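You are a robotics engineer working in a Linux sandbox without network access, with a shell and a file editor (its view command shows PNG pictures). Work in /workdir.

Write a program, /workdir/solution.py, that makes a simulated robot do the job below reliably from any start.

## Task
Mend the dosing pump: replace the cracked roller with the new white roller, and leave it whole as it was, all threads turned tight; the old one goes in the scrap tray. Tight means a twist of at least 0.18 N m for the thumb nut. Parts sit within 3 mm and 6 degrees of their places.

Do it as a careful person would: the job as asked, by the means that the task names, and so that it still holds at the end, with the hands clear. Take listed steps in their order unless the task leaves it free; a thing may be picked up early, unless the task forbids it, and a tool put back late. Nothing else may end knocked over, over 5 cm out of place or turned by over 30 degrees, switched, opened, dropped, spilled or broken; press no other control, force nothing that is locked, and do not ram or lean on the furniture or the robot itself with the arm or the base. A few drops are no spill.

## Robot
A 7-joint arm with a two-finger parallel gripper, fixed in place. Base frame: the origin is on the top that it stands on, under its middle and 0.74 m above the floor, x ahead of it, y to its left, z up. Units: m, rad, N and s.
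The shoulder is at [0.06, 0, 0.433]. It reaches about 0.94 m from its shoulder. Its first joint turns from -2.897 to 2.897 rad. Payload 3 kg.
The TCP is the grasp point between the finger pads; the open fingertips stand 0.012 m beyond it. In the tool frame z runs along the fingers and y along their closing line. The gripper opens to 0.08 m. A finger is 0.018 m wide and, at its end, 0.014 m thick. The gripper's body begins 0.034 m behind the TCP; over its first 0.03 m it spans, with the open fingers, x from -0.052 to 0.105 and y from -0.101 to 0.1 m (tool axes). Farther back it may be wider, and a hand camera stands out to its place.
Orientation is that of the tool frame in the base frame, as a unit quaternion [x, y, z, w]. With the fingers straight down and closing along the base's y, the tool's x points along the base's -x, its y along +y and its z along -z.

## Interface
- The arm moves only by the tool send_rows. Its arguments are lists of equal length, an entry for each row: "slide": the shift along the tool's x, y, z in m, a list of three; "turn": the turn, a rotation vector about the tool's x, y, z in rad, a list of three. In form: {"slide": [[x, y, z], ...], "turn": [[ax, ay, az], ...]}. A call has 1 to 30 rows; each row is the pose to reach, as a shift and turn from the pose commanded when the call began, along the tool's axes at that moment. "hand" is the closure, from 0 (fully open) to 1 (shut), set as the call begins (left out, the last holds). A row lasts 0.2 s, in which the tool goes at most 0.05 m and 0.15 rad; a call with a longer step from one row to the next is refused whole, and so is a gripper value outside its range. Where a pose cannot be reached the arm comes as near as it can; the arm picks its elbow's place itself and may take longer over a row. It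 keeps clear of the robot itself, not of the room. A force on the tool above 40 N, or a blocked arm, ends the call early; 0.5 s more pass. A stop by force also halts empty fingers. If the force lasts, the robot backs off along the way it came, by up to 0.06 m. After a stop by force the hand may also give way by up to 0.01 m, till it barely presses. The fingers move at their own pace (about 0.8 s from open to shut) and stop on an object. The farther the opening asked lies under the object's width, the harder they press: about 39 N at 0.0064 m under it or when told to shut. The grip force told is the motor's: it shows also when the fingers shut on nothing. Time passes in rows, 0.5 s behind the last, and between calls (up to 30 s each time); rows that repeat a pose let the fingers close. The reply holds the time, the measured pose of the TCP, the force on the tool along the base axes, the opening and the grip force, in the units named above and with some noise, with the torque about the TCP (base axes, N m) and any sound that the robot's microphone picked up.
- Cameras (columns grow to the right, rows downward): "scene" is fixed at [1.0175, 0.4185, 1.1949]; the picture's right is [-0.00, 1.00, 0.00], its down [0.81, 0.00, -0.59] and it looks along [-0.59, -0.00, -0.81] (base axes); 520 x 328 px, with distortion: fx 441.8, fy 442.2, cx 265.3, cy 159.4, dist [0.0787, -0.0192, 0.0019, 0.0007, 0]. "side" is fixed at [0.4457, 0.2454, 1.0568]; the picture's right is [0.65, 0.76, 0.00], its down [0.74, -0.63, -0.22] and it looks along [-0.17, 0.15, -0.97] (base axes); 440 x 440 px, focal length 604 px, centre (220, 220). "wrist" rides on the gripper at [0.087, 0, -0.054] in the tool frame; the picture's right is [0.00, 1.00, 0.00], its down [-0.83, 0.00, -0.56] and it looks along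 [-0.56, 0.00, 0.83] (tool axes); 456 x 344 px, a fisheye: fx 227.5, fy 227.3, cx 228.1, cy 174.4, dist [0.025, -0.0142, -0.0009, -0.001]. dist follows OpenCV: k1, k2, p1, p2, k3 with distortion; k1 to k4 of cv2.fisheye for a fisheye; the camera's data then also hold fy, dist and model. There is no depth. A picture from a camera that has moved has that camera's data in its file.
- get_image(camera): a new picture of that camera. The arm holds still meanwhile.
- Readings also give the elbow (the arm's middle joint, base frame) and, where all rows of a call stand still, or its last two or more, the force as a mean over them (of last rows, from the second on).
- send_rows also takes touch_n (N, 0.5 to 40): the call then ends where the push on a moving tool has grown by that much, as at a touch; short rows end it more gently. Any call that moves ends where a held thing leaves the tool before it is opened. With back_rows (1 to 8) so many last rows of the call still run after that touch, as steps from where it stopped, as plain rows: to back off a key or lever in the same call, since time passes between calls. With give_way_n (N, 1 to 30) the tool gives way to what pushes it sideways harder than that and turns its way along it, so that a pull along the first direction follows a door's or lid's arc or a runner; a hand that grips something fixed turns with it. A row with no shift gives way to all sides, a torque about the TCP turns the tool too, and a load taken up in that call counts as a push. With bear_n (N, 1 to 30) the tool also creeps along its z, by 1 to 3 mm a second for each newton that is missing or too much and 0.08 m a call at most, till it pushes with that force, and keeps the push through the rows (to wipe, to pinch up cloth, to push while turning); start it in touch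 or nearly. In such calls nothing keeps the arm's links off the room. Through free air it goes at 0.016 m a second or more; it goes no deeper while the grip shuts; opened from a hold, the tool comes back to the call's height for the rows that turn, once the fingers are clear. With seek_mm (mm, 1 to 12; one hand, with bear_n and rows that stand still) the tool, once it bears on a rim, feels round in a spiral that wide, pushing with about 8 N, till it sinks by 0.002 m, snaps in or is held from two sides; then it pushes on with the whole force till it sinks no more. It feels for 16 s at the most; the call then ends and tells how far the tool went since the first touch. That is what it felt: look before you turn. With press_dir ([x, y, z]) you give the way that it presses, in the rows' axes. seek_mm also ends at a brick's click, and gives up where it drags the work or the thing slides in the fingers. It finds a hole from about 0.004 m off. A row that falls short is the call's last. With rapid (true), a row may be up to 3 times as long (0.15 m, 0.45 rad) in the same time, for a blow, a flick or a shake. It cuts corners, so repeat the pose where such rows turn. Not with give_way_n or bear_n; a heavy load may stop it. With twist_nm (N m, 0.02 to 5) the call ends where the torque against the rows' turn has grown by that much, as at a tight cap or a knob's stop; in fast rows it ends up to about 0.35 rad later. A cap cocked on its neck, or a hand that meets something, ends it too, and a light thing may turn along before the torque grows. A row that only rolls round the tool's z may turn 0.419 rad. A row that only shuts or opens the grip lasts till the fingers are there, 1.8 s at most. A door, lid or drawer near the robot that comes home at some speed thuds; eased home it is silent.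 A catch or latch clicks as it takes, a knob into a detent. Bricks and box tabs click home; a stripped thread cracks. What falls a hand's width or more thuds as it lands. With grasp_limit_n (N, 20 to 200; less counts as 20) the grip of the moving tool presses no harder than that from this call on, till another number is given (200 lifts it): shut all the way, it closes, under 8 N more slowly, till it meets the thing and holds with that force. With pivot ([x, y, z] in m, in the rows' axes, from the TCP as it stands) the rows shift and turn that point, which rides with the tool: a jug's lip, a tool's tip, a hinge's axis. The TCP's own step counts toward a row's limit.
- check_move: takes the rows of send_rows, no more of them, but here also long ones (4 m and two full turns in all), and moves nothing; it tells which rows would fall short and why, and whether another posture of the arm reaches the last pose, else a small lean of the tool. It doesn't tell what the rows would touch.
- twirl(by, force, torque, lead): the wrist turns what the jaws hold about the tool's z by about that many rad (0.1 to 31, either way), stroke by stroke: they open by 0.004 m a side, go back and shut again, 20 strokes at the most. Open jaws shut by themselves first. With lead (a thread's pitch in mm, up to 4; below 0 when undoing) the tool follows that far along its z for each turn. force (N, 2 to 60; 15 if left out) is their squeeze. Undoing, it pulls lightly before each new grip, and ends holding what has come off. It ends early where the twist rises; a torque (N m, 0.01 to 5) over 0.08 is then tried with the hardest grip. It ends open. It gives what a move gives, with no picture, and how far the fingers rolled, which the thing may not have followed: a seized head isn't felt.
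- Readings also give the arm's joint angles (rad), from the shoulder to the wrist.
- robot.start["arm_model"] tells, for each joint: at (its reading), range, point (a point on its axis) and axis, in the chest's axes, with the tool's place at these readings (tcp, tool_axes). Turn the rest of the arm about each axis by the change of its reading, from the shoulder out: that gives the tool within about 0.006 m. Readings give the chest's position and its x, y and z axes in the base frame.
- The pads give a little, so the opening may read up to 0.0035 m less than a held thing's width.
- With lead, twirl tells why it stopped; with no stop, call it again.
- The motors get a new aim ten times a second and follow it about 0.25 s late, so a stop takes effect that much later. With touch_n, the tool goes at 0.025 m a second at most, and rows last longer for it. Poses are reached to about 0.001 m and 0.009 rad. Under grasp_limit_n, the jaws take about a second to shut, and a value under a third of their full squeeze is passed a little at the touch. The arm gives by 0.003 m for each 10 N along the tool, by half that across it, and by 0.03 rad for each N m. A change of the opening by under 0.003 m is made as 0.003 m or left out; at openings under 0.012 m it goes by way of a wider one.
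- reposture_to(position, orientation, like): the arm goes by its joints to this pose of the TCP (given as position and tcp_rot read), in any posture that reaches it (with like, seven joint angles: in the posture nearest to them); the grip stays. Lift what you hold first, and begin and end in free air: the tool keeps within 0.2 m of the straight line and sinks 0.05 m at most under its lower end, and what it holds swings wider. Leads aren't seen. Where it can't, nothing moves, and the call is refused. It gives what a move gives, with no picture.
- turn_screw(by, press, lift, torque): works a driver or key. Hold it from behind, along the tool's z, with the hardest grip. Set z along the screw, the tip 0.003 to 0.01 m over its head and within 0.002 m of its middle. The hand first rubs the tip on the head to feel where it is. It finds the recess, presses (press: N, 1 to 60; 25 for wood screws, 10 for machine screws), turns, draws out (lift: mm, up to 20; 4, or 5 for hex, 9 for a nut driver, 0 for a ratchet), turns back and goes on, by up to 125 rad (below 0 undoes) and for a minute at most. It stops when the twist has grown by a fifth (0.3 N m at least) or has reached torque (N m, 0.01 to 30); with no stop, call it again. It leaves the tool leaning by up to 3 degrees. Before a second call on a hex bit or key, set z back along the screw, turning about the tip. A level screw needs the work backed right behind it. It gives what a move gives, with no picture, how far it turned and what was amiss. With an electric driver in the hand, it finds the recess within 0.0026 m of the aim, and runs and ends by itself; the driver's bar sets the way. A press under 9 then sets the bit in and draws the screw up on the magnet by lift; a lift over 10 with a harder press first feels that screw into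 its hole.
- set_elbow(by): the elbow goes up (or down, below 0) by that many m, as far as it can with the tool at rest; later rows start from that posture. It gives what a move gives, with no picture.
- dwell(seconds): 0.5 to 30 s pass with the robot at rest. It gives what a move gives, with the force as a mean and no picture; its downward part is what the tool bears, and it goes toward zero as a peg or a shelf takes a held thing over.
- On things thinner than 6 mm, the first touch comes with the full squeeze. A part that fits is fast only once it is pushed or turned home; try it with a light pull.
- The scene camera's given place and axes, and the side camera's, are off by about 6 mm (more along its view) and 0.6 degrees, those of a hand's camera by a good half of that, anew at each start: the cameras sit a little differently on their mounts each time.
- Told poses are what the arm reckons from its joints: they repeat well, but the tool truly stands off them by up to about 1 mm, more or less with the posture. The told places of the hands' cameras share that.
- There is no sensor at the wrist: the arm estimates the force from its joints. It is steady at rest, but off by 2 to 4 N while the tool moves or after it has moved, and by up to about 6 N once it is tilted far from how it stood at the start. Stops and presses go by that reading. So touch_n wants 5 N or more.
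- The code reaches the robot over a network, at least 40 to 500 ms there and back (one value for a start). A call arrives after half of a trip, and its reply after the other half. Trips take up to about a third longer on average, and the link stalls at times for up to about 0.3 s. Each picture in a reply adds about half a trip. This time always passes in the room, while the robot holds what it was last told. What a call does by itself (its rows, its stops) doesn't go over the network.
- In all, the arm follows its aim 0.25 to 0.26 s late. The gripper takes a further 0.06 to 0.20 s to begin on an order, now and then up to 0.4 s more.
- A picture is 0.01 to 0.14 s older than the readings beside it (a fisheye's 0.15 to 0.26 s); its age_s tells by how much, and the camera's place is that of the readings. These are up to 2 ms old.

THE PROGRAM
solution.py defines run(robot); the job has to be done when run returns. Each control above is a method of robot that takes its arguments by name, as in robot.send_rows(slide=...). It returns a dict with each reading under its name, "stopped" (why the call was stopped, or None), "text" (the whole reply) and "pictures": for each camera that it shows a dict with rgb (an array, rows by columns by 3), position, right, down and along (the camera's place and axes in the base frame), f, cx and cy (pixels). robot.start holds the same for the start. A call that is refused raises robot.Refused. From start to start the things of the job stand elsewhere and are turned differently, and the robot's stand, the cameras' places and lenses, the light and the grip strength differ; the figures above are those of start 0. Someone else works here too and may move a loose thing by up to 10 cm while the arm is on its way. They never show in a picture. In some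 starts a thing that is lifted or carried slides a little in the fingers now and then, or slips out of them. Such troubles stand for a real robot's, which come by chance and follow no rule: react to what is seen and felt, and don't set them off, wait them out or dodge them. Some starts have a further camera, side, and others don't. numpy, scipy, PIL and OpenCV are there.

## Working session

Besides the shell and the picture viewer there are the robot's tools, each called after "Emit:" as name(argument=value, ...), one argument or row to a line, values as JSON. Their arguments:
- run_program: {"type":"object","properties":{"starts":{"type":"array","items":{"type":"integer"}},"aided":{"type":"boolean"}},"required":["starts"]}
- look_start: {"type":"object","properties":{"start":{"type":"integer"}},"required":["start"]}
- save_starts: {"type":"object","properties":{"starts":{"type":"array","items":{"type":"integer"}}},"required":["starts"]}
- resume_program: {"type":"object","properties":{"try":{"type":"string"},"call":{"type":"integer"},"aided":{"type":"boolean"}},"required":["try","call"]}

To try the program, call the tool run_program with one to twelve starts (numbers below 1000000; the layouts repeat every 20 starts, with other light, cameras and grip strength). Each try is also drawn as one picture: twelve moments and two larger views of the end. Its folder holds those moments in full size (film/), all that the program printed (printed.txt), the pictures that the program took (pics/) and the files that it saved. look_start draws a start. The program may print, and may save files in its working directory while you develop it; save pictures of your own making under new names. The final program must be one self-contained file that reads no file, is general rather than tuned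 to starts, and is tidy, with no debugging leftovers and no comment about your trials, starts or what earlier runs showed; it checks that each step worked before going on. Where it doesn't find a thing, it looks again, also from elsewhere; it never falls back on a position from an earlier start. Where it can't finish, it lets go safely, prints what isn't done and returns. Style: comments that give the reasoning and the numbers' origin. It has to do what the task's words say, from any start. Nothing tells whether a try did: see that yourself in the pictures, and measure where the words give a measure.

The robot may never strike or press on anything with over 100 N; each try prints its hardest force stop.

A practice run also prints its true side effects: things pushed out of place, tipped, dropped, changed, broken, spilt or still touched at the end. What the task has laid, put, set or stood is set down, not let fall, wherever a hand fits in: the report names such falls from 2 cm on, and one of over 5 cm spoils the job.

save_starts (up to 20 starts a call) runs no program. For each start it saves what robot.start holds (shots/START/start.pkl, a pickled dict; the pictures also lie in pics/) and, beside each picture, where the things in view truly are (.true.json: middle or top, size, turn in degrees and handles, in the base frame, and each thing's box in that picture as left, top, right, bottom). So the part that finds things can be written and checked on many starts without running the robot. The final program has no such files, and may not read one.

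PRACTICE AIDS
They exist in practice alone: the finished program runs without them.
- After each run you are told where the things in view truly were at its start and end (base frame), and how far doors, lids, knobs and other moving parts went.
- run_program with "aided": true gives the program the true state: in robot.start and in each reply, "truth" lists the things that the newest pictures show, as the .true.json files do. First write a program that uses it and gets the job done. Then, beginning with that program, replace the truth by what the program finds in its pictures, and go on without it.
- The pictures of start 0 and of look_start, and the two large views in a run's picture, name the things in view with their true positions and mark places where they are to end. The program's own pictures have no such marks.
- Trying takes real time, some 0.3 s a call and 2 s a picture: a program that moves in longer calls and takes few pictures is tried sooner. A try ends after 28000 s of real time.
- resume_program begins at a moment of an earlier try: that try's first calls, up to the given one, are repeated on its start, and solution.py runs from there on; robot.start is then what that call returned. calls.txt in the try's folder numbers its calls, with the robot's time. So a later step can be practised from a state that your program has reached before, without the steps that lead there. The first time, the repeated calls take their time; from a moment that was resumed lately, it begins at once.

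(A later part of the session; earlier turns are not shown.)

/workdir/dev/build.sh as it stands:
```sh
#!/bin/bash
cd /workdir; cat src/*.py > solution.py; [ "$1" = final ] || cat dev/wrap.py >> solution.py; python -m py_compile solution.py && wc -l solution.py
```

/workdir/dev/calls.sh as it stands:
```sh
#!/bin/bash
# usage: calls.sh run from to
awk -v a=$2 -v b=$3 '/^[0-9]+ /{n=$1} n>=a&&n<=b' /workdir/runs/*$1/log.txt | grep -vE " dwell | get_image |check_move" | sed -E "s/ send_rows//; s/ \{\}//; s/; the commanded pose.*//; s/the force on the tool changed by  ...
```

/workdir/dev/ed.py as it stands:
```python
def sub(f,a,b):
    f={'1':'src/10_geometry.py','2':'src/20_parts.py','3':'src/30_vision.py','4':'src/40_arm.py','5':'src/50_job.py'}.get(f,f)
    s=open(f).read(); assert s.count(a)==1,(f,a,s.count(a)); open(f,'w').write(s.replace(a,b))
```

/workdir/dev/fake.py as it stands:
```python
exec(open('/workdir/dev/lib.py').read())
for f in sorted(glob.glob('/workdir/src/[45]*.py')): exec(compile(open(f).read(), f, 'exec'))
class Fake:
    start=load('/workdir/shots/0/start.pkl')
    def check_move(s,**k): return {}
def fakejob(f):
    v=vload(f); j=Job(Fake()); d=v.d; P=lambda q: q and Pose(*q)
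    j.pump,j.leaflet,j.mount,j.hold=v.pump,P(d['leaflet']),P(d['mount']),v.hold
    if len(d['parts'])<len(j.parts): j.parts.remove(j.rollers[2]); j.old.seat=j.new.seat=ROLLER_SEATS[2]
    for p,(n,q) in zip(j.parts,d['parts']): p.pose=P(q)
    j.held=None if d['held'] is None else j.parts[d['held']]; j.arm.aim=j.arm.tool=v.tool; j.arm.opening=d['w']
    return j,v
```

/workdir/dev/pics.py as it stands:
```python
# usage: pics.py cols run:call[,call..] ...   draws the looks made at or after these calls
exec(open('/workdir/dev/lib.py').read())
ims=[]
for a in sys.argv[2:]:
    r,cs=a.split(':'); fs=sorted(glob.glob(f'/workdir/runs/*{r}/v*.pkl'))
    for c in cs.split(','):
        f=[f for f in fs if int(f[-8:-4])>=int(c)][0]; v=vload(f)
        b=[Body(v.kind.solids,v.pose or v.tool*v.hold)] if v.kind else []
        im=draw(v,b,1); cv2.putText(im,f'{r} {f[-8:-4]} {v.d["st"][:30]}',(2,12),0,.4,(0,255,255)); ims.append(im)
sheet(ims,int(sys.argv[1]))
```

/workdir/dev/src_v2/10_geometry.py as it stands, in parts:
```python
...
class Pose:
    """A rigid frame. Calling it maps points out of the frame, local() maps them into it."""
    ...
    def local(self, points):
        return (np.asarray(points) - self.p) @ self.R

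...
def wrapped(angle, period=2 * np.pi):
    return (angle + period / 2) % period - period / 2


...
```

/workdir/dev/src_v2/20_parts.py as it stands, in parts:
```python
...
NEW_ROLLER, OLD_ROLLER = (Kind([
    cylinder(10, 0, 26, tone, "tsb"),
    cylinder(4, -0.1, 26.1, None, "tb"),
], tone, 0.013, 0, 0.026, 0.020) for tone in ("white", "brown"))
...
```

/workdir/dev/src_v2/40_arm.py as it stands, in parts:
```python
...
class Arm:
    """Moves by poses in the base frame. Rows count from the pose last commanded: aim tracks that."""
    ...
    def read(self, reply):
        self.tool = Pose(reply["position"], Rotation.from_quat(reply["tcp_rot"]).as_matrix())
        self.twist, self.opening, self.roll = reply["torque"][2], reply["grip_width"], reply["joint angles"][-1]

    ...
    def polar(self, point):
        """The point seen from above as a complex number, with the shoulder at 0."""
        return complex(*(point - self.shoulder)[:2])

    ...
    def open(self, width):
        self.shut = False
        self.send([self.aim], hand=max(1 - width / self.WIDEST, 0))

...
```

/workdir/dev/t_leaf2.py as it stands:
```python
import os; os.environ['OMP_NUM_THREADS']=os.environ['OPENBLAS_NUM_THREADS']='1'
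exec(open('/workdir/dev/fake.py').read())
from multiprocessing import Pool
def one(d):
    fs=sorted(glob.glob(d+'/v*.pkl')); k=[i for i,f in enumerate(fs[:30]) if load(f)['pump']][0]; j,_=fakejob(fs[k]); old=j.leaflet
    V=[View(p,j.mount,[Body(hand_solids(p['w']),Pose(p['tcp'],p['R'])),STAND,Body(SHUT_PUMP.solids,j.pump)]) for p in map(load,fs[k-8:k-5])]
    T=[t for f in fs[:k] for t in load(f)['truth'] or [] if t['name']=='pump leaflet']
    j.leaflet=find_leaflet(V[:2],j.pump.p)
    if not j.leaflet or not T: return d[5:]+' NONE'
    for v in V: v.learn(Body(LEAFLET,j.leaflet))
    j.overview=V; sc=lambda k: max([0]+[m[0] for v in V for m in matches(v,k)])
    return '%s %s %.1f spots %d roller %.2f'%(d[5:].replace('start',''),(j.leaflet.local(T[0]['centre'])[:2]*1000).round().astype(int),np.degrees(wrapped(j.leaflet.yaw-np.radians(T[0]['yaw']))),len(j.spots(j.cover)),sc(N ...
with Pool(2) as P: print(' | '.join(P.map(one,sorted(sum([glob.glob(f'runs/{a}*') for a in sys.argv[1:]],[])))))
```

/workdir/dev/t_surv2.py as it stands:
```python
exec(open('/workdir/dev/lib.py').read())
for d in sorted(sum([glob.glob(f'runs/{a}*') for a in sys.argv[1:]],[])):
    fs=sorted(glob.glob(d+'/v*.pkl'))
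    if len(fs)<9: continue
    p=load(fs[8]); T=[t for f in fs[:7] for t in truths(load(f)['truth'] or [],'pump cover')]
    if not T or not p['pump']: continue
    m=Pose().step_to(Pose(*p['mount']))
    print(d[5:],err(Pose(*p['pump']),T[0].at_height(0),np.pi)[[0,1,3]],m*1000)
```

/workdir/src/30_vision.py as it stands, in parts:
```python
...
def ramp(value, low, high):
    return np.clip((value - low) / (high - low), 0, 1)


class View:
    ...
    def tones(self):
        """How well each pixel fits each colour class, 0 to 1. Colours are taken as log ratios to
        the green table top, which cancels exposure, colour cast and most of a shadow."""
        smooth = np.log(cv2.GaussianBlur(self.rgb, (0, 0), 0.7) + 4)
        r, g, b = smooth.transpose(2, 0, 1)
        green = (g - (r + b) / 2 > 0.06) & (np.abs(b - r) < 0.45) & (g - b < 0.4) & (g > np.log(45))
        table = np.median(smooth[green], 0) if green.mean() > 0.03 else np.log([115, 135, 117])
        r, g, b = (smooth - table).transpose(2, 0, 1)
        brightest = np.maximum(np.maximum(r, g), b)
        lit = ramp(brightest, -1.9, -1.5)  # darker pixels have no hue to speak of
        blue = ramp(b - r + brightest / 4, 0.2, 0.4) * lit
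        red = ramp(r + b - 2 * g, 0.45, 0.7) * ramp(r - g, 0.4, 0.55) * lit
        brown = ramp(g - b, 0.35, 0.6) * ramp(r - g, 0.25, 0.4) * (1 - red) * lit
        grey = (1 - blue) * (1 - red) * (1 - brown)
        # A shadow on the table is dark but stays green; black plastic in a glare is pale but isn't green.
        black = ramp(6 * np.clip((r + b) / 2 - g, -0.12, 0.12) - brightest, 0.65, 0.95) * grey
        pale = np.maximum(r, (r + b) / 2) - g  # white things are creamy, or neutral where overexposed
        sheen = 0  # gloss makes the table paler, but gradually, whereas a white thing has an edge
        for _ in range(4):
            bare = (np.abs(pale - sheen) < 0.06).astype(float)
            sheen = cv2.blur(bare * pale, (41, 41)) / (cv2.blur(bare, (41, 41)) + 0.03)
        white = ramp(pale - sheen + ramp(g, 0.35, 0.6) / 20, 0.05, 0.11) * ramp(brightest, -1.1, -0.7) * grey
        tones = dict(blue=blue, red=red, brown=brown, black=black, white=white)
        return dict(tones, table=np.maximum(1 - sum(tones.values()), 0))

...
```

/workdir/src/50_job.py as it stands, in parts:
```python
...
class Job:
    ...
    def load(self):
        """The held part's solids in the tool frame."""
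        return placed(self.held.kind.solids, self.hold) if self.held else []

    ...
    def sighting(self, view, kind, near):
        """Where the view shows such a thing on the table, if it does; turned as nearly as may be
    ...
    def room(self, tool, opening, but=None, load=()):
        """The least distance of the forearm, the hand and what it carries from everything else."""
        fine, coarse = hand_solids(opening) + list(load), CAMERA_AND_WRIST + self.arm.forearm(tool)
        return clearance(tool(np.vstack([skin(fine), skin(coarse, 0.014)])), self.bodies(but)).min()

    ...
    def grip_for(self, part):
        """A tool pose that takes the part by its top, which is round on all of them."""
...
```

```bash
cd /workdir && python - <<'E'
exec(open('dev/ed.py').read())
sub('3',"""        pale = np.maximum(r, (r + b) / 2) - g  # white things are creamy, or neutral where overexposed
        sheen = 0  # gloss makes the table paler, but gradually, whereas a white thing has an edge
        for _ in range(4):
            bare = (np.abs(pale - sheen) < 0.06).astype(float)
            sheen = cv2.blur(bare * pale, (41, 41)) / (cv2.blur(bare, (41, 41)) + 0.03)
        white = ramp(pale - sheen + ramp(g, 0.35, 0.6) / 20, 0.05, 0.11) * ramp(brightest, -1.1, -0.7) * grey
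""","""        # Gloss makes the table paler and brighter, but gradually: a white thing stands out from it.
        pale, sheen = np.maximum(r, (r + b) / 2) - g, 0
        for _ in range(4):
            bare = (np.abs(pale - sheen) < 0.06).astype(float)
            sheen, light = (cv2.blur(bare * x, (41, 41)) / (cv2.blur(bare, (41, 41)) + 0.03) for x in (pale, g))
        white = ramp(pale - sheen + 0.1 * ramp(g - light, 0.2, 0.45), 0.05, 0.11) * ramp(brightest, -1.1, -0.7) * grey
""")
E
python dev/t_all.py 016 017 018 | grep -E "roller"; python dev/t_leaf2.py 018; dev/build.sh
```

```text
false roller 100 med 0.0 worst 0.29@017_54:0034 0.0@016_27:0030 0.0@016_27:0276
seat roller 33 med 1.0 worst 1.0@016_27:0251 1.0@016_31:0256 1.0@016_33:0244
seat roller 33 med 1.0 worst 1.0@016_27:0298 1.0@016_31:0301 1.0@016_33:0302
still roller 29 med 1.0 worst 1.0@017_26:0266 1.0@017_34:0274 1.0@017_35:0265
stilld roller 29 med 0.72 worst 1.87@018_83:0266 1.21@018_60:0258 1.2@018_59:0261
true0 roller 89 med 0.96 worst 0.86@018_56:0031 0.91@018_56:0061 0.92@018_68:0258
true1 roller 1 med 0.9 worst 0.9@018_56:0034
018_26 [ 0 93] -0.3 spots 157 roller 0.92 | 018_34 [ 0 95] 0.0 spots 213 roller 0.97 | 018_49 [ 1 95] 0.7 spots 184 roller 0.97 | 018_52 [ 1 96] 0.3 spots 128 roller 0.93 | 018_56 [ 0 94] -0.2 spots 106 roller 0.91 | 018_57 [ 1 94] 0.0 spots 193 roller 0.97 | 018_58 [ 0 95] 0.0 spots 201 roller 0.97 | 018_59 [ 1 96] -0.4 spots 186 roller 0.95 | 018_60 [-1 96] -0.4 spots 152 roller 0.97 | 018_68 [ 0 95] 0.5 spots 214 roller 0.97 | 018_81 [ 0 95] 0.6 spots 258 roller 0.95 | 018_83 [ 0 95] 0.4 spots 190 roller 0.96
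1317 solution.py
```

Emit:
run_program(
  starts=[56,14,244,221,227,16,249,51,262,239,53,207],
  aided=true,
)

```text
start 56: the program ran to its end; ended at 963 s after 534 calls; force stops 0; side effects: none; picture: runs/022_start56/film.png
truly, at the start (base frame, m): white roller middle [0.121, 0.473, 0.073], turned 45.0 degrees; white roller middle [0.132, 0.433, 0.073], turned 45.0 degrees; white roller middle [0.318, 0.585, 0.013], turned -163.0 degrees; roller spider middle [0.134, 0.46, 0.095], turned 45.0 degrees; pump cover middle [0.138, 0.456, 0.098], turned 45.0 degrees; thumb nut middle [0.091, 0.409, 0.119], turned 45.0 degrees; thumb nut middle [0.185, 0.503, 0.119], turned 45.0 degrees; cracked roller middle [0.161, 0.462, 0.073], turned 45.0 degrees; scrap tray top [0.412, 0.519, 0.004], turned 58.0 degrees; pump leaflet middle [-0.031, 0.713, 0.133], turned 51.0 degrees
truly, at the end (base frame, m): white roller middle [0.121, 0.473, 0.073], turned 45.0 degrees; white roller middle [0.132, 0.433, 0.073], turned 45.0 degrees; white roller middle [0.161, 0.462, 0.073], turned -100.0 degrees; roller spider middle [0.133, 0.461, 0.095], turned 45.0 degrees; pump cover middle [0.138, 0.456, 0.098], turned 45.0 degrees; thumb nut middle [0.091, 0.409, 0.119], turned -60.0 degrees; thumb nut middle [0.185, 0.503, 0.119], turned -47.0 degrees; cracked roller middle [0.412, 0.52, 0.017], turned -5.0 degrees; scrap tray top [0.412, 0.519, 0.004], turned 58.0 degrees; scrap tray middle [0.412, 0.519, 0.011], turned 58.0 degrees
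returned 534 calls, cpu 25 | The pump is mended.

start 14: the program ran to its end; ended at 953 s after 534 calls; force stops 0; side effects: none; picture: runs/022_start14/film.png
truly, at the start (base frame, m): white roller middle [0.227, 0.508, 0.073], turned 45.0 degrees; white roller middle [0.238, 0.468, 0.073], turned 45.0 degrees; white roller middle [0.203, 0.356, 0.013], turned 150.0 degrees; roller spider middle [0.24, 0.496, 0.095], turned 45.0 degrees; pump cover middle [0.244, 0.491, 0.098], turned 45.0 degrees; thumb nut middle [0.197, 0.445, 0.119], turned 45.0 degrees; thumb nut middle [0.291, 0.538, 0.119], turned 45.0 degrees; cracked roller middle [0.267, 0.498, 0.073], turned 45.0 degrees; scrap tray top [0.45, 0.655, 0.004], turned -64.0 degrees
truly, at the end (base frame, m): white roller middle [0.227, 0.508, 0.073], turned 45.0 degrees; white roller middle [0.238, 0.468, 0.073], turned 45.0 degrees; white roller middle [0.268, 0.498, 0.073], turned -128.0 degrees; roller spider middle [0.24, 0.496, 0.095], turned 46.0 degrees; pump cover middle [0.244, 0.491, 0.098], turned 45.0 degrees; thumb nut middle [0.197, 0.445, 0.119], turned -54.0 degrees; thumb nut middle [0.291, 0.538, 0.119], turned 134.0 degrees; cracked roller middle [0.45, 0.657, 0.017], turned 36.0 degrees; scrap tray top [0.45, 0.655, 0.004], turned -64.0 degrees; scrap tray middle [0.45, 0.655, 0.011], turned -64.0 degrees; pump leaflet middle [0.119, 0.689, 0.133], turned 38.0 degrees
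returned 534 calls, cpu 26 | The pump is mended.

start 244: the program ran to its end; ended at 934 s after 562 calls; force stops 0; side effects: none; picture: runs/022_start244/film.png
truly, at the start (base frame, m): white roller middle [0.156, 0.438, 0.073], turned 45.0 degrees; white roller middle [0.167, 0.398, 0.073], turned 45.0 degrees; white roller middle [0.115, 0.532, 0.013], turned -166.0 degrees; roller spider middle [0.169, 0.425, 0.095], turned 45.0 degrees; pump cover middle [0.173, 0.421, 0.098], turned 45.0 degrees; thumb nut middle [0.127, 0.374, 0.119], turned 45.0 degrees; thumb nut middle [0.22, 0.467, 0.119], turned 45.0 degrees; cracked roller middle [0.197, 0.427, 0.073], turned 45.0 degrees; scrap tray top [0.434, 0.646, 0.004], turned -175.0 degrees; pump leaflet middle [-0.088, 0.601, 0.133], turned 41.0 degrees
truly, at the end (base frame, m): white roller middle [0.156, 0.438, 0.073], turned 45.0 degrees; white roller middle [0.167, 0.398, 0.073], turned 45.0 degrees; white roller middle [0.196, 0.426, 0.073], turned -103.0 degrees; roller spider middle [0.169, 0.425, 0.095], turned 45.0 degrees; pump cover middle [0.173, 0.422, 0.098], turned 45.0 degrees; thumb nut middle [0.127, 0.374, 0.119], turned -65.0 degrees; thumb nut middle [0.22, 0.467, 0.119], turned -53.0 degrees; cracked roller middle [0.434, 0.647, 0.017], turned -13.0 degrees; scrap tray top [0.434, 0.646, 0.004], turned -175.0 degrees; scrap tray middle [0.434, 0.646, 0.011], turned -175.0 degrees
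returned 562 calls, cpu 29 | screw the left thumb nut on tight: it isn't where it was. The pump is mended.

start 221: the program ran to its end; ended at 1101 s after 551 calls; force stops 1, the hardest at 40 N; side effects: none; picture: runs/022_start221/film.png
truly, at the start (base frame, m): white roller middle [0.262, 0.544, 0.073], turned 45.0 degrees; white roller middle [0.273, 0.504, 0.073], turned 45.0 degrees; white roller middle [0.411, 0.491, 0.013], turned -153.0 degrees; roller spider middle [0.275, 0.531, 0.095], turned 45.0 degrees; pump cover middle [0.279, 0.527, 0.098], turned 45.0 degrees; thumb nut middle [0.233, 0.48, 0.119], turned 45.0 degrees; thumb nut middle [0.326, 0.573, 0.119], turned 45.0 degrees; cracked roller middle [0.303, 0.533, 0.073], turned 45.0 degrees; scrap tray top [0.391, 0.707, 0.004], turned -43.0 degrees
truly, at the end (base frame, m): white roller middle [0.262, 0.544, 0.073], turned 45.0 degrees; white roller middle [0.273, 0.504, 0.073], turned 45.0 degrees; white roller middle [0.303, 0.533, 0.073], turned -99.0 degrees; roller spider middle [0.275, 0.53, 0.095], turned 45.0 degrees; pump cover middle [0.279, 0.527, 0.098], turned 45.0 degrees; thumb nut middle [0.233, 0.48, 0.119], turned 121.0 degrees; thumb nut middle [0.326, 0.573, 0.119], turned 127.0 degrees; cracked roller middle [0.385, 0.701, 0.017], turned 72.0 degrees; scrap tray top [0.391, 0.707, 0.004], turned -43.0 degrees; scrap tray middle [0.391, 0.707, 0.011], turned -43.0 degrees; pump leaflet middle [0.047, 0.726, 0.133], turned 41.0 degrees
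returned 551 calls, cpu 23 | take the right thumb nut off: the hand was stopped in its turn. The pump is mended.

start 227: the program ran to its end; ended at 846 s after 454 calls; force stops 0; side effects: none; picture: runs/022_start227/film.png
truly, at the start (base frame, m): white roller middle [0.298, 0.508, 0.073], turned 45.0 degrees; white roller middle [0.309, 0.468, 0.073], turned 45.0 degrees; white roller middle [0.476, 0.548, 0.013], turned -166.0 degrees; roller spider middle [0.31, 0.496, 0.095], turned 45.0 degrees; pump cover middle [0.315, 0.491, 0.098], turned 45.0 degrees; thumb nut middle [0.268, 0.445, 0.119], turned 45.0 degrees; thumb nut middle [0.361, 0.538, 0.119], turned 45.0 degrees; cracked roller middle [0.338, 0.498, 0.073], turned 45.0 degrees; scrap tray top [0.51, 0.691, 0.004], turned -115.0 degrees; pump leaflet middle [0.138, 0.578, 0.133], turned 38.0 degrees
truly, at the end (base frame, m): white roller middle [0.298, 0.508, 0.073], turned 45.0 degrees; white roller middle [0.309, 0.468, 0.073], turned 45.0 degrees; white roller middle [0.338, 0.498, 0.073], turned -122.0 degrees; roller spider middle [0.311, 0.496, 0.095], turned 45.0 degrees; pump cover middle [0.315, 0.491, 0.098], turned 45.0 degrees; thumb nut middle [0.373, 0.449, 0.008], turned -27.0 degrees; thumb nut middle [0.361, 0.538, 0.119], turned -48.0 degrees; cracked roller middle [0.474, 0.675, 0.017], turned 97.0 degrees; scrap tray top [0.504, 0.693, 0.004], turned -115.0 degrees; pump leaflet middle [0.138, 0.578, 0.133], turned 38.0 degrees; scrap tray middle [0.504, 0.693, 0.011], turned -115.0 degrees
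returned 454 calls, cpu 26 | screw the left thumb nut on tight: it slipped out of the fingers. Stopped: there is no room to take the left thumb nut. Not done: screw the left thumb nut on tight; see that th

start 16: the program ran to its end; ended at 1058 s after 523 calls; force stops 1, the hardest at 40 N; side effects: none; picture: runs/022_start16/film.png
truly, at the start (base frame, m): white roller middle [0.121, 0.473, 0.073], turned 45.0 degrees; white roller middle [0.132, 0.433, 0.073], turned 45.0 degrees; white roller middle [0.318, 0.585, 0.013], turned -163.0 degrees; roller spider middle [0.134, 0.46, 0.095], turned 45.0 degrees; pump cover middle [0.138, 0.456, 0.098], turned 45.0 degrees; thumb nut middle [0.091, 0.409, 0.119], turned 45.0 degrees; thumb nut middle [0.185, 0.503, 0.119], turned 45.0 degrees; cracked roller middle [0.161, 0.462, 0.073], turned 45.0 degrees; scrap tray top [0.412, 0.519, 0.004], turned 58.0 degrees; scrap tray middle [0.412, 0.519, 0.011], turned 58.0 degrees
truly, at the end (base frame, m): white roller middle [0.121, 0.473, 0.073], turned 45.0 degrees; white roller middle [0.132, 0.433, 0.073], turned 45.0 degrees; white roller middle [0.161, 0.462, 0.073], turned -109.0 degrees; roller spider middle [0.134, 0.461, 0.095], turned 45.0 degrees; pump cover middle [0.138, 0.457, 0.098], turned 45.0 degrees; thumb nut middle [0.091, 0.409, 0.119], turned 119.0 degrees; thumb nut middle [0.185, 0.503, 0.119], turned 127.0 degrees; cracked roller middle [0.412, 0.519, 0.017], turned -5.0 degrees; scrap tray top [0.412, 0.519, 0.004], turned 58.0 degrees; scrap tray middle [0.412, 0.519, 0.011], turned 58.0 degrees
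returned 523 calls, cpu 25 | The pump is mended.

start 249: the program ran to its end; ended at 663 s after 375 calls; force stops 0; side effects: none; picture: runs/022_start249/film.png
truly, at the start (base frame, m): white roller middle [0.227, 0.438, 0.073], turned 45.0 degrees; white roller middle [0.238, 0.397, 0.073], turned 45.0 degrees; white roller middle [0.193, 0.504, 0.013], turned 111.0 degrees; roller spider middle [0.24, 0.425, 0.095], turned 45.0 degrees; pump cover middle [0.244, 0.421, 0.098], turned 45.0 degrees; thumb nut middle [0.197, 0.374, 0.119], turned 45.0 degrees; thumb nut middle [0.291, 0.467, 0.119], turned 45.0 degrees; cracked roller middle [0.267, 0.427, 0.073], turned 45.0 degrees; scrap tray top [0.485, 0.638, 0.004], turned 132.0 degrees
truly, at the end (base frame, m): white roller middle [0.227, 0.438, 0.073], turned 45.0 degrees; white roller middle [0.238, 0.397, 0.073], turned 45.0 degrees; white roller middle [0.212, 0.489, 0.01], turned -19.0 degrees; roller spider middle [0.409, 0.509, 0.009], turned 63.0 degrees; pump cover middle [0.513, 0.407, 0.029], turned 18.0 degrees; thumb nut middle [0.372, 0.378, 0.008], turned 53.0 degrees; thumb nut middle [0.414, 0.307, 0.008], turned 44.0 degrees; cracked roller middle [0.487, 0.639, 0.017], turned 41.0 degrees; scrap tray top [0.485, 0.638, 0.004], turned 132.0 degrees; pump leaflet middle [0.065, 0.62, 0.133], turned 37.0 degrees; scrap tray middle [0.485, 0.638, 0.011], turned 132.0 degrees
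returned 375 calls, cpu 27 | put the new roller on: it slipped out of the fingers. put the new roller on: it isn't where it was. put the new roller on: the fingers didn't close on it. put the new roller on: the fingers didn't close on it. put the new roller on: the fingers didn't close on it. put the new roller on: the fingers didn't close on it. put the new roller on: the fingers didn't close on it. put the new roller on: the fingers didn't close on it. Stopped: eight tries were in vain. Not done: put the new roller on; put the spider on; put the cover on; screw

start 51: the program ran to its end; ended at 1019 s after 539 calls; force stops 0; side effects: none; picture: runs/022_start51/film.png
truly, at the start (base frame, m): white roller middle [0.579, -0.227, 0.073], turned -45.0 degrees; white roller middle [0.539, -0.238, 0.073], turned -45.0 degrees; white roller middle [0.662, -0.322, 0.013], turned 91.0 degrees; roller spider middle [0.567, -0.239, 0.095], turned -45.0 degrees; pump cover middle [0.562, -0.244, 0.098], turned -45.0 degrees; thumb nut middle [0.516, -0.197, 0.119], turned -45.0 degrees; thumb nut middle [0.609, -0.29, 0.119], turned -45.0 degrees; cracked roller middle [0.568, -0.267, 0.073], turned -45.0 degrees; scrap tray top [0.767, -0.485, 0.004], turned -18.0 degrees
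truly, at the end (base frame, m): white roller middle [0.579, -0.227, 0.073], turned -45.0 degrees; white roller middle [0.539, -0.238, 0.073], turned -45.0 degrees; white roller middle [0.569, -0.267, 0.073], turned 152.0 degrees; roller spider middle [0.567, -0.24, 0.095], turned -44.0 degrees; pump cover middle [0.563, -0.245, 0.098], turned -45.0 degrees; thumb nut middle [0.516, -0.197, 0.119], turned -152.0 degrees; thumb nut middle [0.609, -0.29, 0.119], turned 42.0 degrees; cracked roller middle [0.749, -0.451, 0.017], turned 9.0 degrees; scrap tray top [0.769, -0.479, 0.004], turned -19.0 degrees; scrap tray middle [0.769, -0.479, 0.011], turned -19.0 degrees; pump leaflet middle [0.765, -0.127, 0.133], turned -44.0 degrees
returned 539 calls, cpu 28 | put the new roller on: the fingers didn't close on it. The pump is mended.

start 262: the program ran to its end; ended at 943 s after 526 calls; force stops 0; side effects: none; picture: runs/022_start262/film.png
truly, at the start (base frame, m): white roller middle [0.227, 0.438, 0.073], turned 45.0 degrees; white roller middle [0.238, 0.397, 0.073], turned 45.0 degrees; white roller middle [0.327, 0.552, 0.013], turned -158.0 degrees; roller spider middle [0.24, 0.425, 0.095], turned 45.0 degrees; pump cover middle [0.244, 0.421, 0.098], turned 45.0 degrees; thumb nut middle [0.197, 0.374, 0.119], turned 45.0 degrees; thumb nut middle [0.291, 0.467, 0.119], turned 45.0 degrees; cracked roller middle [0.267, 0.427, 0.073], turned 45.0 degrees; scrap tray top [0.423, 0.377, 0.004], turned 2.0 degrees; pump leaflet middle [0.023, 0.472, 0.133], turned 40.0 degrees
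truly, at the end (base frame, m): white roller middle [0.227, 0.438, 0.073], turned 45.0 degrees; white roller middle [0.238, 0.398, 0.073], turned 45.0 degrees; white roller middle [0.268, 0.427, 0.073], turned -166.0 degrees; roller spider middle [0.239, 0.425, 0.095], turned 46.0 degrees; pump cover middle [0.245, 0.421, 0.098], turned 45.0 degrees; thumb nut middle [0.197, 0.374, 0.119], turned 120.0 degrees; thumb nut middle [0.291, 0.467, 0.119], turned -37.0 degrees; cracked roller middle [0.425, 0.377, 0.017], turned -16.0 degrees; scrap tray top [0.423, 0.377, 0.004], turned 2.0 degrees; scrap tray middle [0.423, 0.377, 0.011], turned 2.0 degrees; pump leaflet middle [0.023, 0.472, 0.133], turned 40.0 degrees
returned 526 calls, cpu 26 | The pump is mended.

start 239: the program ran to its end; ended at 1055 s after 585 calls; force stops 1, the hardest at 46 N; side effects: none; picture: runs/022_start239/film.png
truly, at the start (base frame, m): white roller middle [0.402, -0.191, 0.073], turned -45.0 degrees; white roller middle [0.362, -0.202, 0.073], turned -45.0 degrees; white roller middle [0.368, -0.073, 0.013], turned -116.0 degrees; roller spider middle [0.39, -0.204, 0.095], turned -45.0 degrees; pump cover middle [0.385, -0.208, 0.098], turned -45.0 degrees; thumb nut middle [0.339, -0.162, 0.119], turned -45.0 degrees; thumb nut middle [0.432, -0.255, 0.119], turned -45.0 degrees; cracked roller middle [0.392, -0.232, 0.073], turned -45.0 degrees; scrap tray top [0.525, -0.37, 0.004], turned 129.0 degrees; pump leaflet middle [0.545, -0.042, 0.133], turned -49.0 degrees
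truly, at the end (base frame, m): white roller middle [0.402, -0.191, 0.073], turned -45.0 degrees; white roller middle [0.362, -0.202, 0.073], turned -45.0 degrees; white roller middle [0.392, -0.232, 0.073], turned -63.0 degrees; roller spider middle [0.39, -0.204, 0.095], turned -44.0 degrees; pump cover middle [0.385, -0.209, 0.098], turned -45.0 degrees; thumb nut middle [0.339, -0.162, 0.119], turned 30.0 degrees; thumb nut middle [0.432, -0.255, 0.119], turned -127.0 degrees; cracked roller middle [0.525, -0.37, 0.017], turned -95.0 degrees; scrap tray top [0.525, -0.37, 0.004], turned 129.0 degrees; scrap tray middle [0.525, -0.37, 0.011], turned 129.0 degrees; pump leaflet middle [0.552, -0.034, 0.133], turned -51.0 degrees
returned 585 calls, cpu 33 | take the cover off: it slipped out of the fingers. put the new roller on: it isn't where it was. put the new roller on: the arm was stopped on its way. The pump is mended.

start 53: the program ran to its end; ended at 959 s after 555 calls; force stops 0; side effects: none; picture: runs/022_start53/film.png
truly, at the start (base frame, m): white roller middle [0.121, 0.473, 0.073], turned 45.0 degrees; white roller middle [0.132, 0.433, 0.073], turned 45.0 degrees; white roller middle [0.3, 0.588, 0.013], turned -67.0 degrees; roller spider middle [0.134, 0.46, 0.095], turned 45.0 degrees; pump cover middle [0.138, 0.456, 0.098], turned 45.0 degrees; thumb nut middle [0.091, 0.409, 0.119], turned 45.0 degrees; thumb nut middle [0.185, 0.503, 0.119], turned 45.0 degrees; cracked roller middle [0.161, 0.462, 0.073], turned 45.0 degrees; scrap tray top [0.32, 0.723, 0.004], turned 85.0 degrees; pump leaflet middle [-0.075, 0.516, 0.133], turned 41.0 degrees; scrap tray middle [0.32, 0.723, 0.011], turned 85.0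 degrees
truly, at the end (base frame, m): white roller middle [0.121, 0.473, 0.073], turned 45.0 degrees; white roller middle [0.132, 0.433, 0.073], turned 45.0 degrees; white roller middle [0.161, 0.463, 0.073], turned -13.0 degrees; roller spider middle [0.133, 0.461, 0.095], turned 45.0 degrees; pump cover middle [0.138, 0.457, 0.098], turned 45.0 degrees; thumb nut middle [0.091, 0.409, 0.119], turned -66.0 degrees; thumb nut middle [0.185, 0.503, 0.119], turned -47.0 degrees; cracked roller middle [0.321, 0.724, 0.017], turned -5.0 degrees; scrap tray top [0.32, 0.723, 0.004], turned 85.0 degrees; scrap tray middle [0.32, 0.723, 0.011], turned 85.0 degrees
returned 555 calls, cpu 25 | The pump is mended.

start 207: the program ran to its end; ended at 883 s after 528 calls; force stops 0; side effects: none; picture: runs/022_start207/film.png
truly, at the start (base frame, m): white roller middle [0.298, 0.508, 0.073], turned 45.0 degrees; white roller middle [0.308, 0.468, 0.073], turned 45.0 degrees; white roller middle [0.476, 0.548, 0.013], turned -166.0 degrees; roller spider middle [0.31, 0.496, 0.095], turned 45.0 degrees; pump cover middle [0.315, 0.491, 0.098], turned 45.0 degrees; thumb nut middle [0.268, 0.445, 0.119], turned 45.0 degrees; thumb nut middle [0.361, 0.538, 0.119], turned 45.0 degrees; cracked roller middle [0.338, 0.498, 0.073], turned 45.0 degrees; scrap tray top [0.509, 0.691, 0.004], turned -115.0 degrees
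truly, at the end (base frame, m): white roller middle [0.298, 0.508, 0.073], turned 45.0 degrees; white roller middle [0.308, 0.468, 0.073], turned 45.0 degrees; white roller middle [0.338, 0.497, 0.073], turned -121.0 degrees; roller spider middle [0.31, 0.496, 0.095], turned 45.0 degrees; pump cover middle [0.315, 0.492, 0.098], turned 45.0 degrees; thumb nut middle [0.268, 0.445, 0.119], turned -59.0 degrees; thumb nut middle [0.361, 0.538, 0.119], turned -46.0 degrees; cracked roller middle [0.476, 0.676, 0.017], turned 99.0 degrees; scrap tray top [0.504, 0.693, 0.004], turned -115.0 degrees; scrap tray middle [0.504, 0.693, 0.011], turned -115.0 degrees; pump leaflet middle [0.138, 0.578, 0.133], turned 38.0 degrees
returned 528 calls, cpu 24 | The pump is mended.
```

```bash
cd /workdir; python dev/stats.py slip 022; awk '/^[0-9]+ /{n=$1} /^While/{print FILENAME, n, substr($0,17,70)}' runs/022_start{221,51,239,227}/log.txt; grep -h "stopped in row" runs/022_start{221,239}/log.txt | grep -v "changed by as much" | cut -c1-330
```

```text
022_start227 444 fasten>install>slip_on>travel>move n=23 row 9 w 0.0264 since lift start 5.4 from [  -0.09 -140.89   52.4 ] at [-16.57 -94.1  158.  ] prev g 45.2
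022_start239 194 lift>feel n=8 row 8 w 0.0264 since lift start 44.8 from [ 65.37  -0.38 170.5 ] at [ -0.46  -0.06 159.2 ] prev g 32.2
022_start249 272 install>park>look_down_on>travel>move n=12 row 12 w 0.0193 since lift start 6.0 from [22.87 95.3  61.9 ] at [140.32 110.05 160.  ] prev g 41.1
runs/022_start221/log.txt 122 take the right thumb nut off: the hand was stopped in its turn.
runs/022_start51/log.txt 275 put the new roller on: the fingers didn't close on it.
runs/022_start239/log.txt 194 take the cover off: it slipped out of the fingers.
runs/022_start239/log.txt 271 put the new roller on: it isn't where it was.
runs/022_start239/log.txt 281 put the new roller on: the arm was stopped on its way.
runs/022_start227/log.txt 444 screw the left thumb nut on tight: it slipped out of the fingers.
120 unscrew>screw send_rows n=5 {} t=243.2 p=[0.3259, 0.5738, 0.1277] j7=-0.97 F=[-1.1, 0.2, -0.2] T=[0.19, -0.03, -0.03] w=0.0262 g=34.8 stops so far: 1, the hardest at 40 N | stopped in row 2: the force on the tool passed its limit at 40 N (the readings are from after the stop); the commanded pose is now the measured one
320 install>slip_on send_rows n=10 {'bear_n': 8, 'seek_mm': 4} t=642.5 p=[0.2798, 0.5258, 0.1063] j7=-0.777 F=[-0.4, 2.6, 1.6] T=[-0.19, -0.1, 0.03] w=0.0211 g=34.9 the tool went since the first touch: [-0.0002, -0.0011, -0.0001] | stops so far: 1, the hardest at 40 N | stopped in row 10: it sank and bears again, or is held from
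343 install>slip_on send_rows n=10 {'bear_n': 8, 'seek_mm': 4} t=691.0 p=[0.2772, 0.5277, 0.1274] j7=-1.192 F=[-1.4, -0.1, 5.1] T=[-0.41, 0.05, 0.05] w=0.0288 g=34.9 the tool went since the first touch: [-0.002, 0.0003, 0.0002] | stops so far: 1, the hardest at 40 N | stopped in row 10: it sank and bears again, or is held from t
194 lift>feel send_rows n=8 {'touch_n': 28} t=366.9 p=[0.385, -0.208, 0.1592] j7=-2.286 F=[-2.2, -0.7, -2.6] T=[0.05, -0.15, -0.19] w=0.0 g=20.0 stopped in row 8: the held thing left the tool; the commanded pose is now the measured one
281 take>travel>move send_rows n=9 {} t=519.9 p=[0.3412, -0.0085, 0.0504] j7=-2.487 F=[-2.7, -0.1, 1.4] T=[-0.16, -0.29, -0.06] w=0.0312 g=0.0 the forearm leant on something, up to 26 N | stops so far: 1 | stopped in row 9: the arm was blocked; the commanded pose is now the measured one
351 install>slip_on>feel send_rows n=20 {'touch_n': 6} t=640.1 p=[0.3854, -0.2085, 0.1516] j7=-2.391 F=[-2.9, -3.7, 1.1] T=[0.24, -0.17, -0.03] w=0.0285 g=32.4 stops so far: 2, the hardest at 46 N | stopped in row 2: the force on the tool passed its limit at 46 N (the readings are from after the stop); the commanded pose is now 
352 install>slip_on send_rows n=10 {'bear_n': 8, 'seek_mm': 4} t=644.9 p=[0.3852, -0.2081, 0.1332] j7=-2.473 F=[-0.8, -2.9, 0.3] T=[0.01, -0.16, -0.04] w=0.0285 g=32.1 the tool went since the first touch: [-0.0004, 0.0001, -0.0181] | stops so far: 2, the hardest at 46 N | stopped in row 10: it sank and bears again, or is held fr
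```

```bash
cd /workdir && dev/calls.sh 022_start221 117 123 190;  dev/calls.sh 022_start221 316 322 190; dev/calls.sh 022_start221 341 343 190; dev/calls.sh 022_start51 270 276 190; dev/calls.sh 022_start239 346 351 190; python dev/t_surv2.py 022_start221 022_start239; python dev/pics.py 3 022_start227:452 022_start249:277,283,290 022_start51:272 022_start239:277
```

```text
117 take>home_in n=5 p=[0.3259,0.5738,0.1493] j7=-0.941 F=[0.3,0.7,1.0] T=[-0.05,-0.08,0.11] w=0.0384 g=0.0 
118 take>feel n=12 {touch_n: 8} p=[0.3262,0.5737,0.1265] j7=-0.929 F=[0.6,1.0,0.8] T=[-0.16,0.0,0.01] w=0.0384 g=0.0 
119 take>grip n=1 {hand: 1.0,lim: 200} p=[0.3259,0.5738,0.1269] j7=-0.929 F=[-1.1,0.4,1.1] T=[-0.17,0.17,0.0] w=0.0262 g=35.2 
120 unscrew>screw n=5 p=[0.3259,0.5738,0.1277] j7=-0.97 F=[-1.1,0.2,-0.2] T=[0.19,-0.03,-0.03] w=0.0262 g=34.8  stopped in row 2: the force on the tool passed its limit at 40 N (the readings
121 unscrew>screw>let_go>open n=1 {hand: 0.525} p=[0.3259,0.5738,0.1277] j7=-0.972 F=[-0.1,0.1,-0.1] T=[0.01,0.06,0.08] w=0.0384 g=0.0 
122 unscrew>screw>let_go>move n=3 p=[0.3258,0.5737,0.1494] j7=-0.983 F=[-1.0,1.0,1.1] T=[-0.21,-0.09,-0.14] w=0.0384 g=0.1 
While trying to take the right thumb nut off: the hand was stopped in its turn.
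123 back_off n=7 {touch_n: 20} p=[0.3256,0.5736,0.1794] j7=-1.0 F=[-0.4,-0.1,0.5] T=[-0.05,-0.15,-0.15] w=0.0384 g=0.1 
316 install>slip_on>home_in n=5 p=[0.2793,0.5275,0.1257] j7=-0.801 F=[-0.4,-0.8,1.1] T=[-0.03,-0.22,-0.03] w=0.0211 g=34.9 
317 install>slip_on>home_in n=5 p=[0.2785,0.5266,0.1258] j7=-0.799 F=[0.2,-1.5,0.9] T=[0.15,-0.15,-0.01] w=0.0211 g=34.8 
318 install>slip_on>home_in n=5 p=[0.28,0.5277,0.1252] j7=-0.801 F=[0.2,-0.8,0.3] T=[-0.01,-0.05,-0.01] w=0.0211 g=34.4 
319 install>slip_on>feel n=15 {touch_n: 6} p=[0.2798,0.527,0.112] j7=-0.789 F=[-0.9,1.3,1.6] T=[-0.16,-0.18,0.11] w=0.0211 g=34.8  stopped in row 12: touch
320 install>slip_on n=10 {bear_n: 8,seek_mm: 4} p=[0.2798,0.5258,0.1063] j7=-0.777 F=[-0.4,2.6,1.6] T=[-0.19,-0.1,0.03] w=0.0211 g=34.9 the tool went since the first touch: [-0.0002,-0.0011,
   slip_on True
321 install>let_go>open n=1 {hand: 0.587} p=[0.2798,0.5256,0.1063] j7=-0.778 F=[-0.2,0.8,1.1] T=[-0.2,-0.12,0.03] w=0.033 g=0.0 
322 install>let_go>move n=3 p=[0.28,0.5256,0.1279] j7=-0.798 F=[-1.4,1.4,1.3] T=[-0.19,-0.16,0.13] w=0.033 g=0.1 
341 install>slip_on>home_in n=5 p=[0.2791,0.5271,0.15] j7=-1.21 F=[-0.6,1.9,-0.9] T=[-0.25,-0.06,0.05] w=0.0288 g=34.9 
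342 install>slip_on>feel n=18 {touch_n: 6} p=[0.2792,0.5272,0.1436] j7=-1.203 F=[-0.5,0.5,0.5] T=[-0.13,-0.06,0.05] w=0.0288 g=35.4  stopped in row 7: touch
343 install>slip_on n=10 {bear_n: 8,seek_mm: 4} p=[0.2772,0.5277,0.1274] j7=-1.192 F=[-1.4,-0.1,5.1] T=[-0.41,0.05,0.05] w=0.0288 g=34.9 the tool went since the first touch: [-0.002,0.0003,0
   slip_on True
   take [0.0,-1.5]
   fill 0.38
271 take>home_in n=5 p=[0.6629,-0.3213,0.0478] j7=-2.794 F=[-2.0,-0.7,-0.7] T=[0.21,-0.12,-0.04] w=0.031 g=0.1 
272 take>home_in n=5 p=[0.6628,-0.3214,0.048] j7=-2.796 F=[-1.5,-1.4,0.2] T=[0.39,-0.14,-0.02] w=0.031 g=0.0 
273 take>home_in n=5 p=[0.6623,-0.3221,0.0481] j7=-2.796 F=[-1.9,-0.2,0.2] T=[0.15,-0.14,-0.09] w=0.031 g=0.1 
274 take>feel n=12 {touch_n: 8} p=[0.6624,-0.3224,0.0264] j7=-2.803 F=[-1.2,-0.1,0.4] T=[0.1,0.01,-0.13] w=0.031 g=0.1 
275 take>grip n=1 {hand: 1.0,lim: 200} p=[0.6625,-0.3224,0.0265] j7=-2.803 F=[-1.2,0.1,0.4] T=[0.08,0.0,-0.11] w=0.0 g=31.4 
While trying to put the new roller on: the fingers didnt close on it.
276 back_off>open n=1 {hand: 0.863} p=[0.6625,-0.3224,0.0265] j7=-2.803 F=[-1.4,-0.1,0.3] T=[0.1,0.0,-0.12] w=0.011 g=0.0 
346 install>slip_on>travel>move n=6 p=[0.3864,-0.2084,0.1528] j7=-2.395 F=[-3.9,-1.6,15.0] T=[0.31,-0.31,0.11] w=0.0285 g=32.2 
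   held [-0.3,-0.0,-4.9,0.9]
349 install>slip_on>home_in n=4 p=[0.3852,-0.2081,0.1526] j7=-2.403 F=[-6.1,-0.7,26.7] T=[0.34,-0.19,0.04] w=0.0285 g=32.2 
350 install>slip_on>home_in n=4 p=[0.3853,-0.2082,0.1523] j7=-2.4 F=[-9.3,0.1,35.5] T=[0.36,-0.07,0.05] w=0.0285 g=32.1 
351 install>slip_on>feel n=20 {touch_n: 6} p=[0.3854,-0.2085,0.1516] j7=-2.391 F=[-2.9,-3.7,1.1] T=[0.24,-0.17,-0.03] w=0.0285 g=32.4  stopped in row 2: the force on the tool passed its limi
022_start221 [ 0.27 -0.09  0.16] [ 2.74 -0.96 -0.13 -4.57  1.88 -4.81]
022_start239 [ 0.37 -0.28 -0.03] [-1.41 -1.09 -3.17 -6.52 -0.63 -3.14]
```

View /workdir/v/m.png

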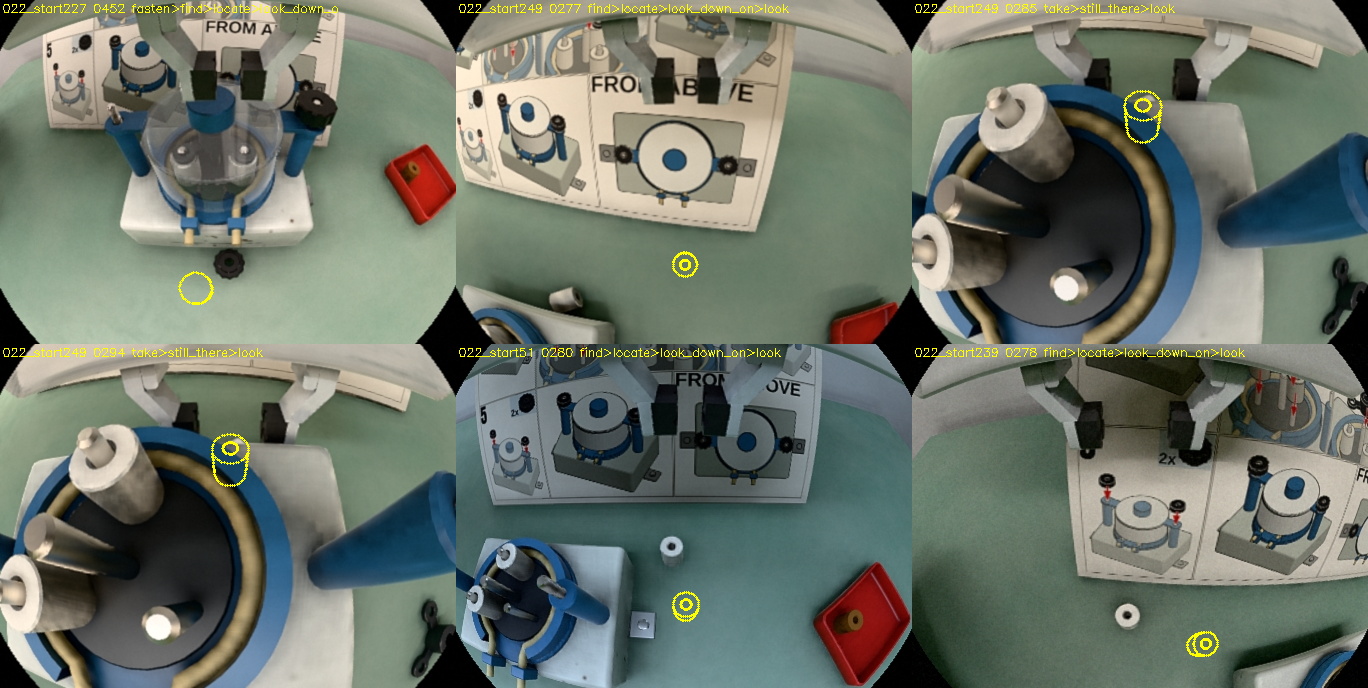

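```bash
cd /workdir && cat > dev/t_j7.py <<'E'
exec(open('/workdir/dev/fake.py').read())
import re
arm=Arm(Fake()); R=[]
for d in sorted(glob.glob('runs/01[5-8]*')+glob.glob('runs/02*')):
    if '016_start34' in d or '017_start34' in d: continue
    J={int(l.split()[0]):float(re.search(r'j7=(\S+)',l).group(1)) for l in open(d+'/log.txt') if 'j7=' in l}
    for f in sorted(glob.glob(d+'/v*.pkl')):
        p=load(f); t=Pose(p['tcp'],p['R']); n=int(f[-8:-4]); x,y,_=t.local(arm.shoulder)
        R.append((abs(arm.polar(t.p)),t.p[2],wrapped(J[n-1]+np.arctan2(y,x)),np.hypot(*t.R[:2,2])))
R=np.array(R)
for z0,z1 in ((0,.1),(.1,.2),(.2,.5)):
    print('z',z0,' | '.join('%.2f: n%d %s'%(r,m.sum(),np.percentile(R[m,2],[0,50,100])) for r in (.25,.3,.35,.4,.45,.5,.6) for m in [(R[:,0]>=r)&(R[:,0]<r+(.05 if r<.5 else .1))&(R[:,1]>=z0)&(R[:,1]<z1)] if m.any()))
j,v=fakejob('runs/022_start239/v0278.pkl'); j.new.pose=j.sighting(v,NEW_ROLLER,j.new.pose); t=j.grip_for(j.new); x,y,_=t.local(arm.shoulder)
print(t.p,t.R[:,2],-np.arctan2(y,x),j.room(t,.031,j.new),j.leaflet.local(t.p),j.leaflet.local(arm.shoulder))
E
python dev/t_j7.py; dev/calls.sh 022_start239 279 296 150; ls runs/022_start239/film
```

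```text
z 0 0.25: n1 [-1.67 -1.67 -1.67] | 0.30: n3 [-1.51 -1.43 -1.42] | 0.35: n11 [0.06 1.16 1.25] | 0.40: n14 [-0.55  0.46  0.81] | 0.45: n101 [-0.88  0.4   0.94] | 0.50: n83 [-0.59  0.27  0.88] | 0.60: n113 [-0.55  0.21  0.63]
z 0.1 0.30: n17 [-0.93 -0.55  0.55] | 0.35: n54 [-0.79  0.11  0.9 ] | 0.40: n146 [-0.68  0.15  0.88] | 0.45: n499 [-0.77  0.18  0.76] | 0.50: n545 [-0.39  0.2   0.73] | 0.60: n378 [-0.54  0.13  0.58]
z 0.2 0.30: n3 [-0.15 -0.01  0.71] | 0.35: n25 [-0.12  0.04  0.71] | 0.40: n33 [-0.13  0.04  0.67] | 0.45: n65 [-0.08  0.    0.49] | 0.50: n104 [-0.02  0.04  0.42] | 0.60: n19 [-0.02  0.1   0.19]
[ 0.34 -0.01  0.03] [ 0.  0. -1.] -0.8158366480710182 0.018745485411216022 [-0.16 -0.04  0.03] [-0.35 -0.25  0.43]
280 take>open n=1 {hand: 0.613} p=[0.3887,0.0276,0.1599] j7=-1.129 F=[-1.2,-3.6,-1.1] T=[0.26,-0.25,-0.05] w=0.0312 g=0.1 
281 take>travel>move n=9 p=[0.3412,-0.0085,0.0504] j7=-2.487 F=[-2.7,-0.1,1.4] T=[-0.16,-0.29,-0.06] w=0.0312 g=0.0 the forearm leant on something,up 
While trying to put the new roller on: the arm was stopped on its way.
282 back_off n=7 {touch_n: 20} p=[0.341,-0.0087,0.0814] j7=-2.339 F=[-0.5,-2.3,-2.2] T=[0.02,-0.08,-0.17] w=0.0312 g=0.0 
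283 find>locate>look_down_on>travel>move n=8 p=[0.3885,0.0281,0.1603] j7=-1.197 F=[-2.0,-2.9,-1.2] T=[0.25,-0.31,-0.1] w=0.0312 g=0.0 
   FOUND new roller on the table
287 take>open n=1 {hand: 0.613} p=[0.3884,0.0281,0.1603] j7=-1.197 F=[-1.9,-2.9,-1.2] T=[0.26,-0.32,-0.11] w=0.0312 g=0.2 
288 take>travel>move n=9 p=[0.3426,-0.0085,0.0487] j7=-2.485 F=[-1.6,-1.5,-0.7] T=[-0.02,-0.16,-0.04] w=0.0312 g=0.1 
   take [0.5,0.3]
   fill 1.00
291 take>home_in n=5 p=[0.3417,-0.0082,0.0479] j7=-2.489 F=[-1.0,-1.9,0.8] T=[0.03,-0.1,0.0] w=0.0312 g=0.0 
292 take>home_in n=5 p=[0.3425,-0.0087,0.0473] j7=-2.485 F=[-0.6,-1.6,1.1] T=[0.1,-0.15,-0.06] w=0.0312 g=0.1 
293 take>home_in n=5 p=[0.3421,-0.0088,0.0481] j7=-2.484 F=[-1.5,-1.3,0.3] T=[0.22,-0.18,-0.04] w=0.0312 g=0.1 
294 take>feel n=12 {touch_n: 8} p=[0.3419,-0.0083,0.0262] j7=-2.531 F=[-1.7,-2.6,0.3] T=[0.12,-0.19,0.04] w=0.0312 g=0.0 the forearm leant on somethin
295 take>grip n=1 {hand: 1.0,lim: 200} p=[0.3418,-0.0087,0.0262] j7=-2.532 F=[-1.0,-1.5,0.5] T=[0.05,-0.07,0.0] w=0.0189 g=32.2 
296 lift>feel n=8 {touch_n: 28} p=[0.342,-0.0089,0.0622] j7=-2.44 F=[-0.5,-1.9,-2.2] T=[0.17,-0.12,-0.1] w=0.0189 g=31.8 
00_0s.png
01_41s.png
02_87s.png
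03_125s.png
04_177s.png
05_245s.png
06_376s.png
07_522s.png
08_679s.png
09_795s.png
10_929s.png
11_1055s.png
```

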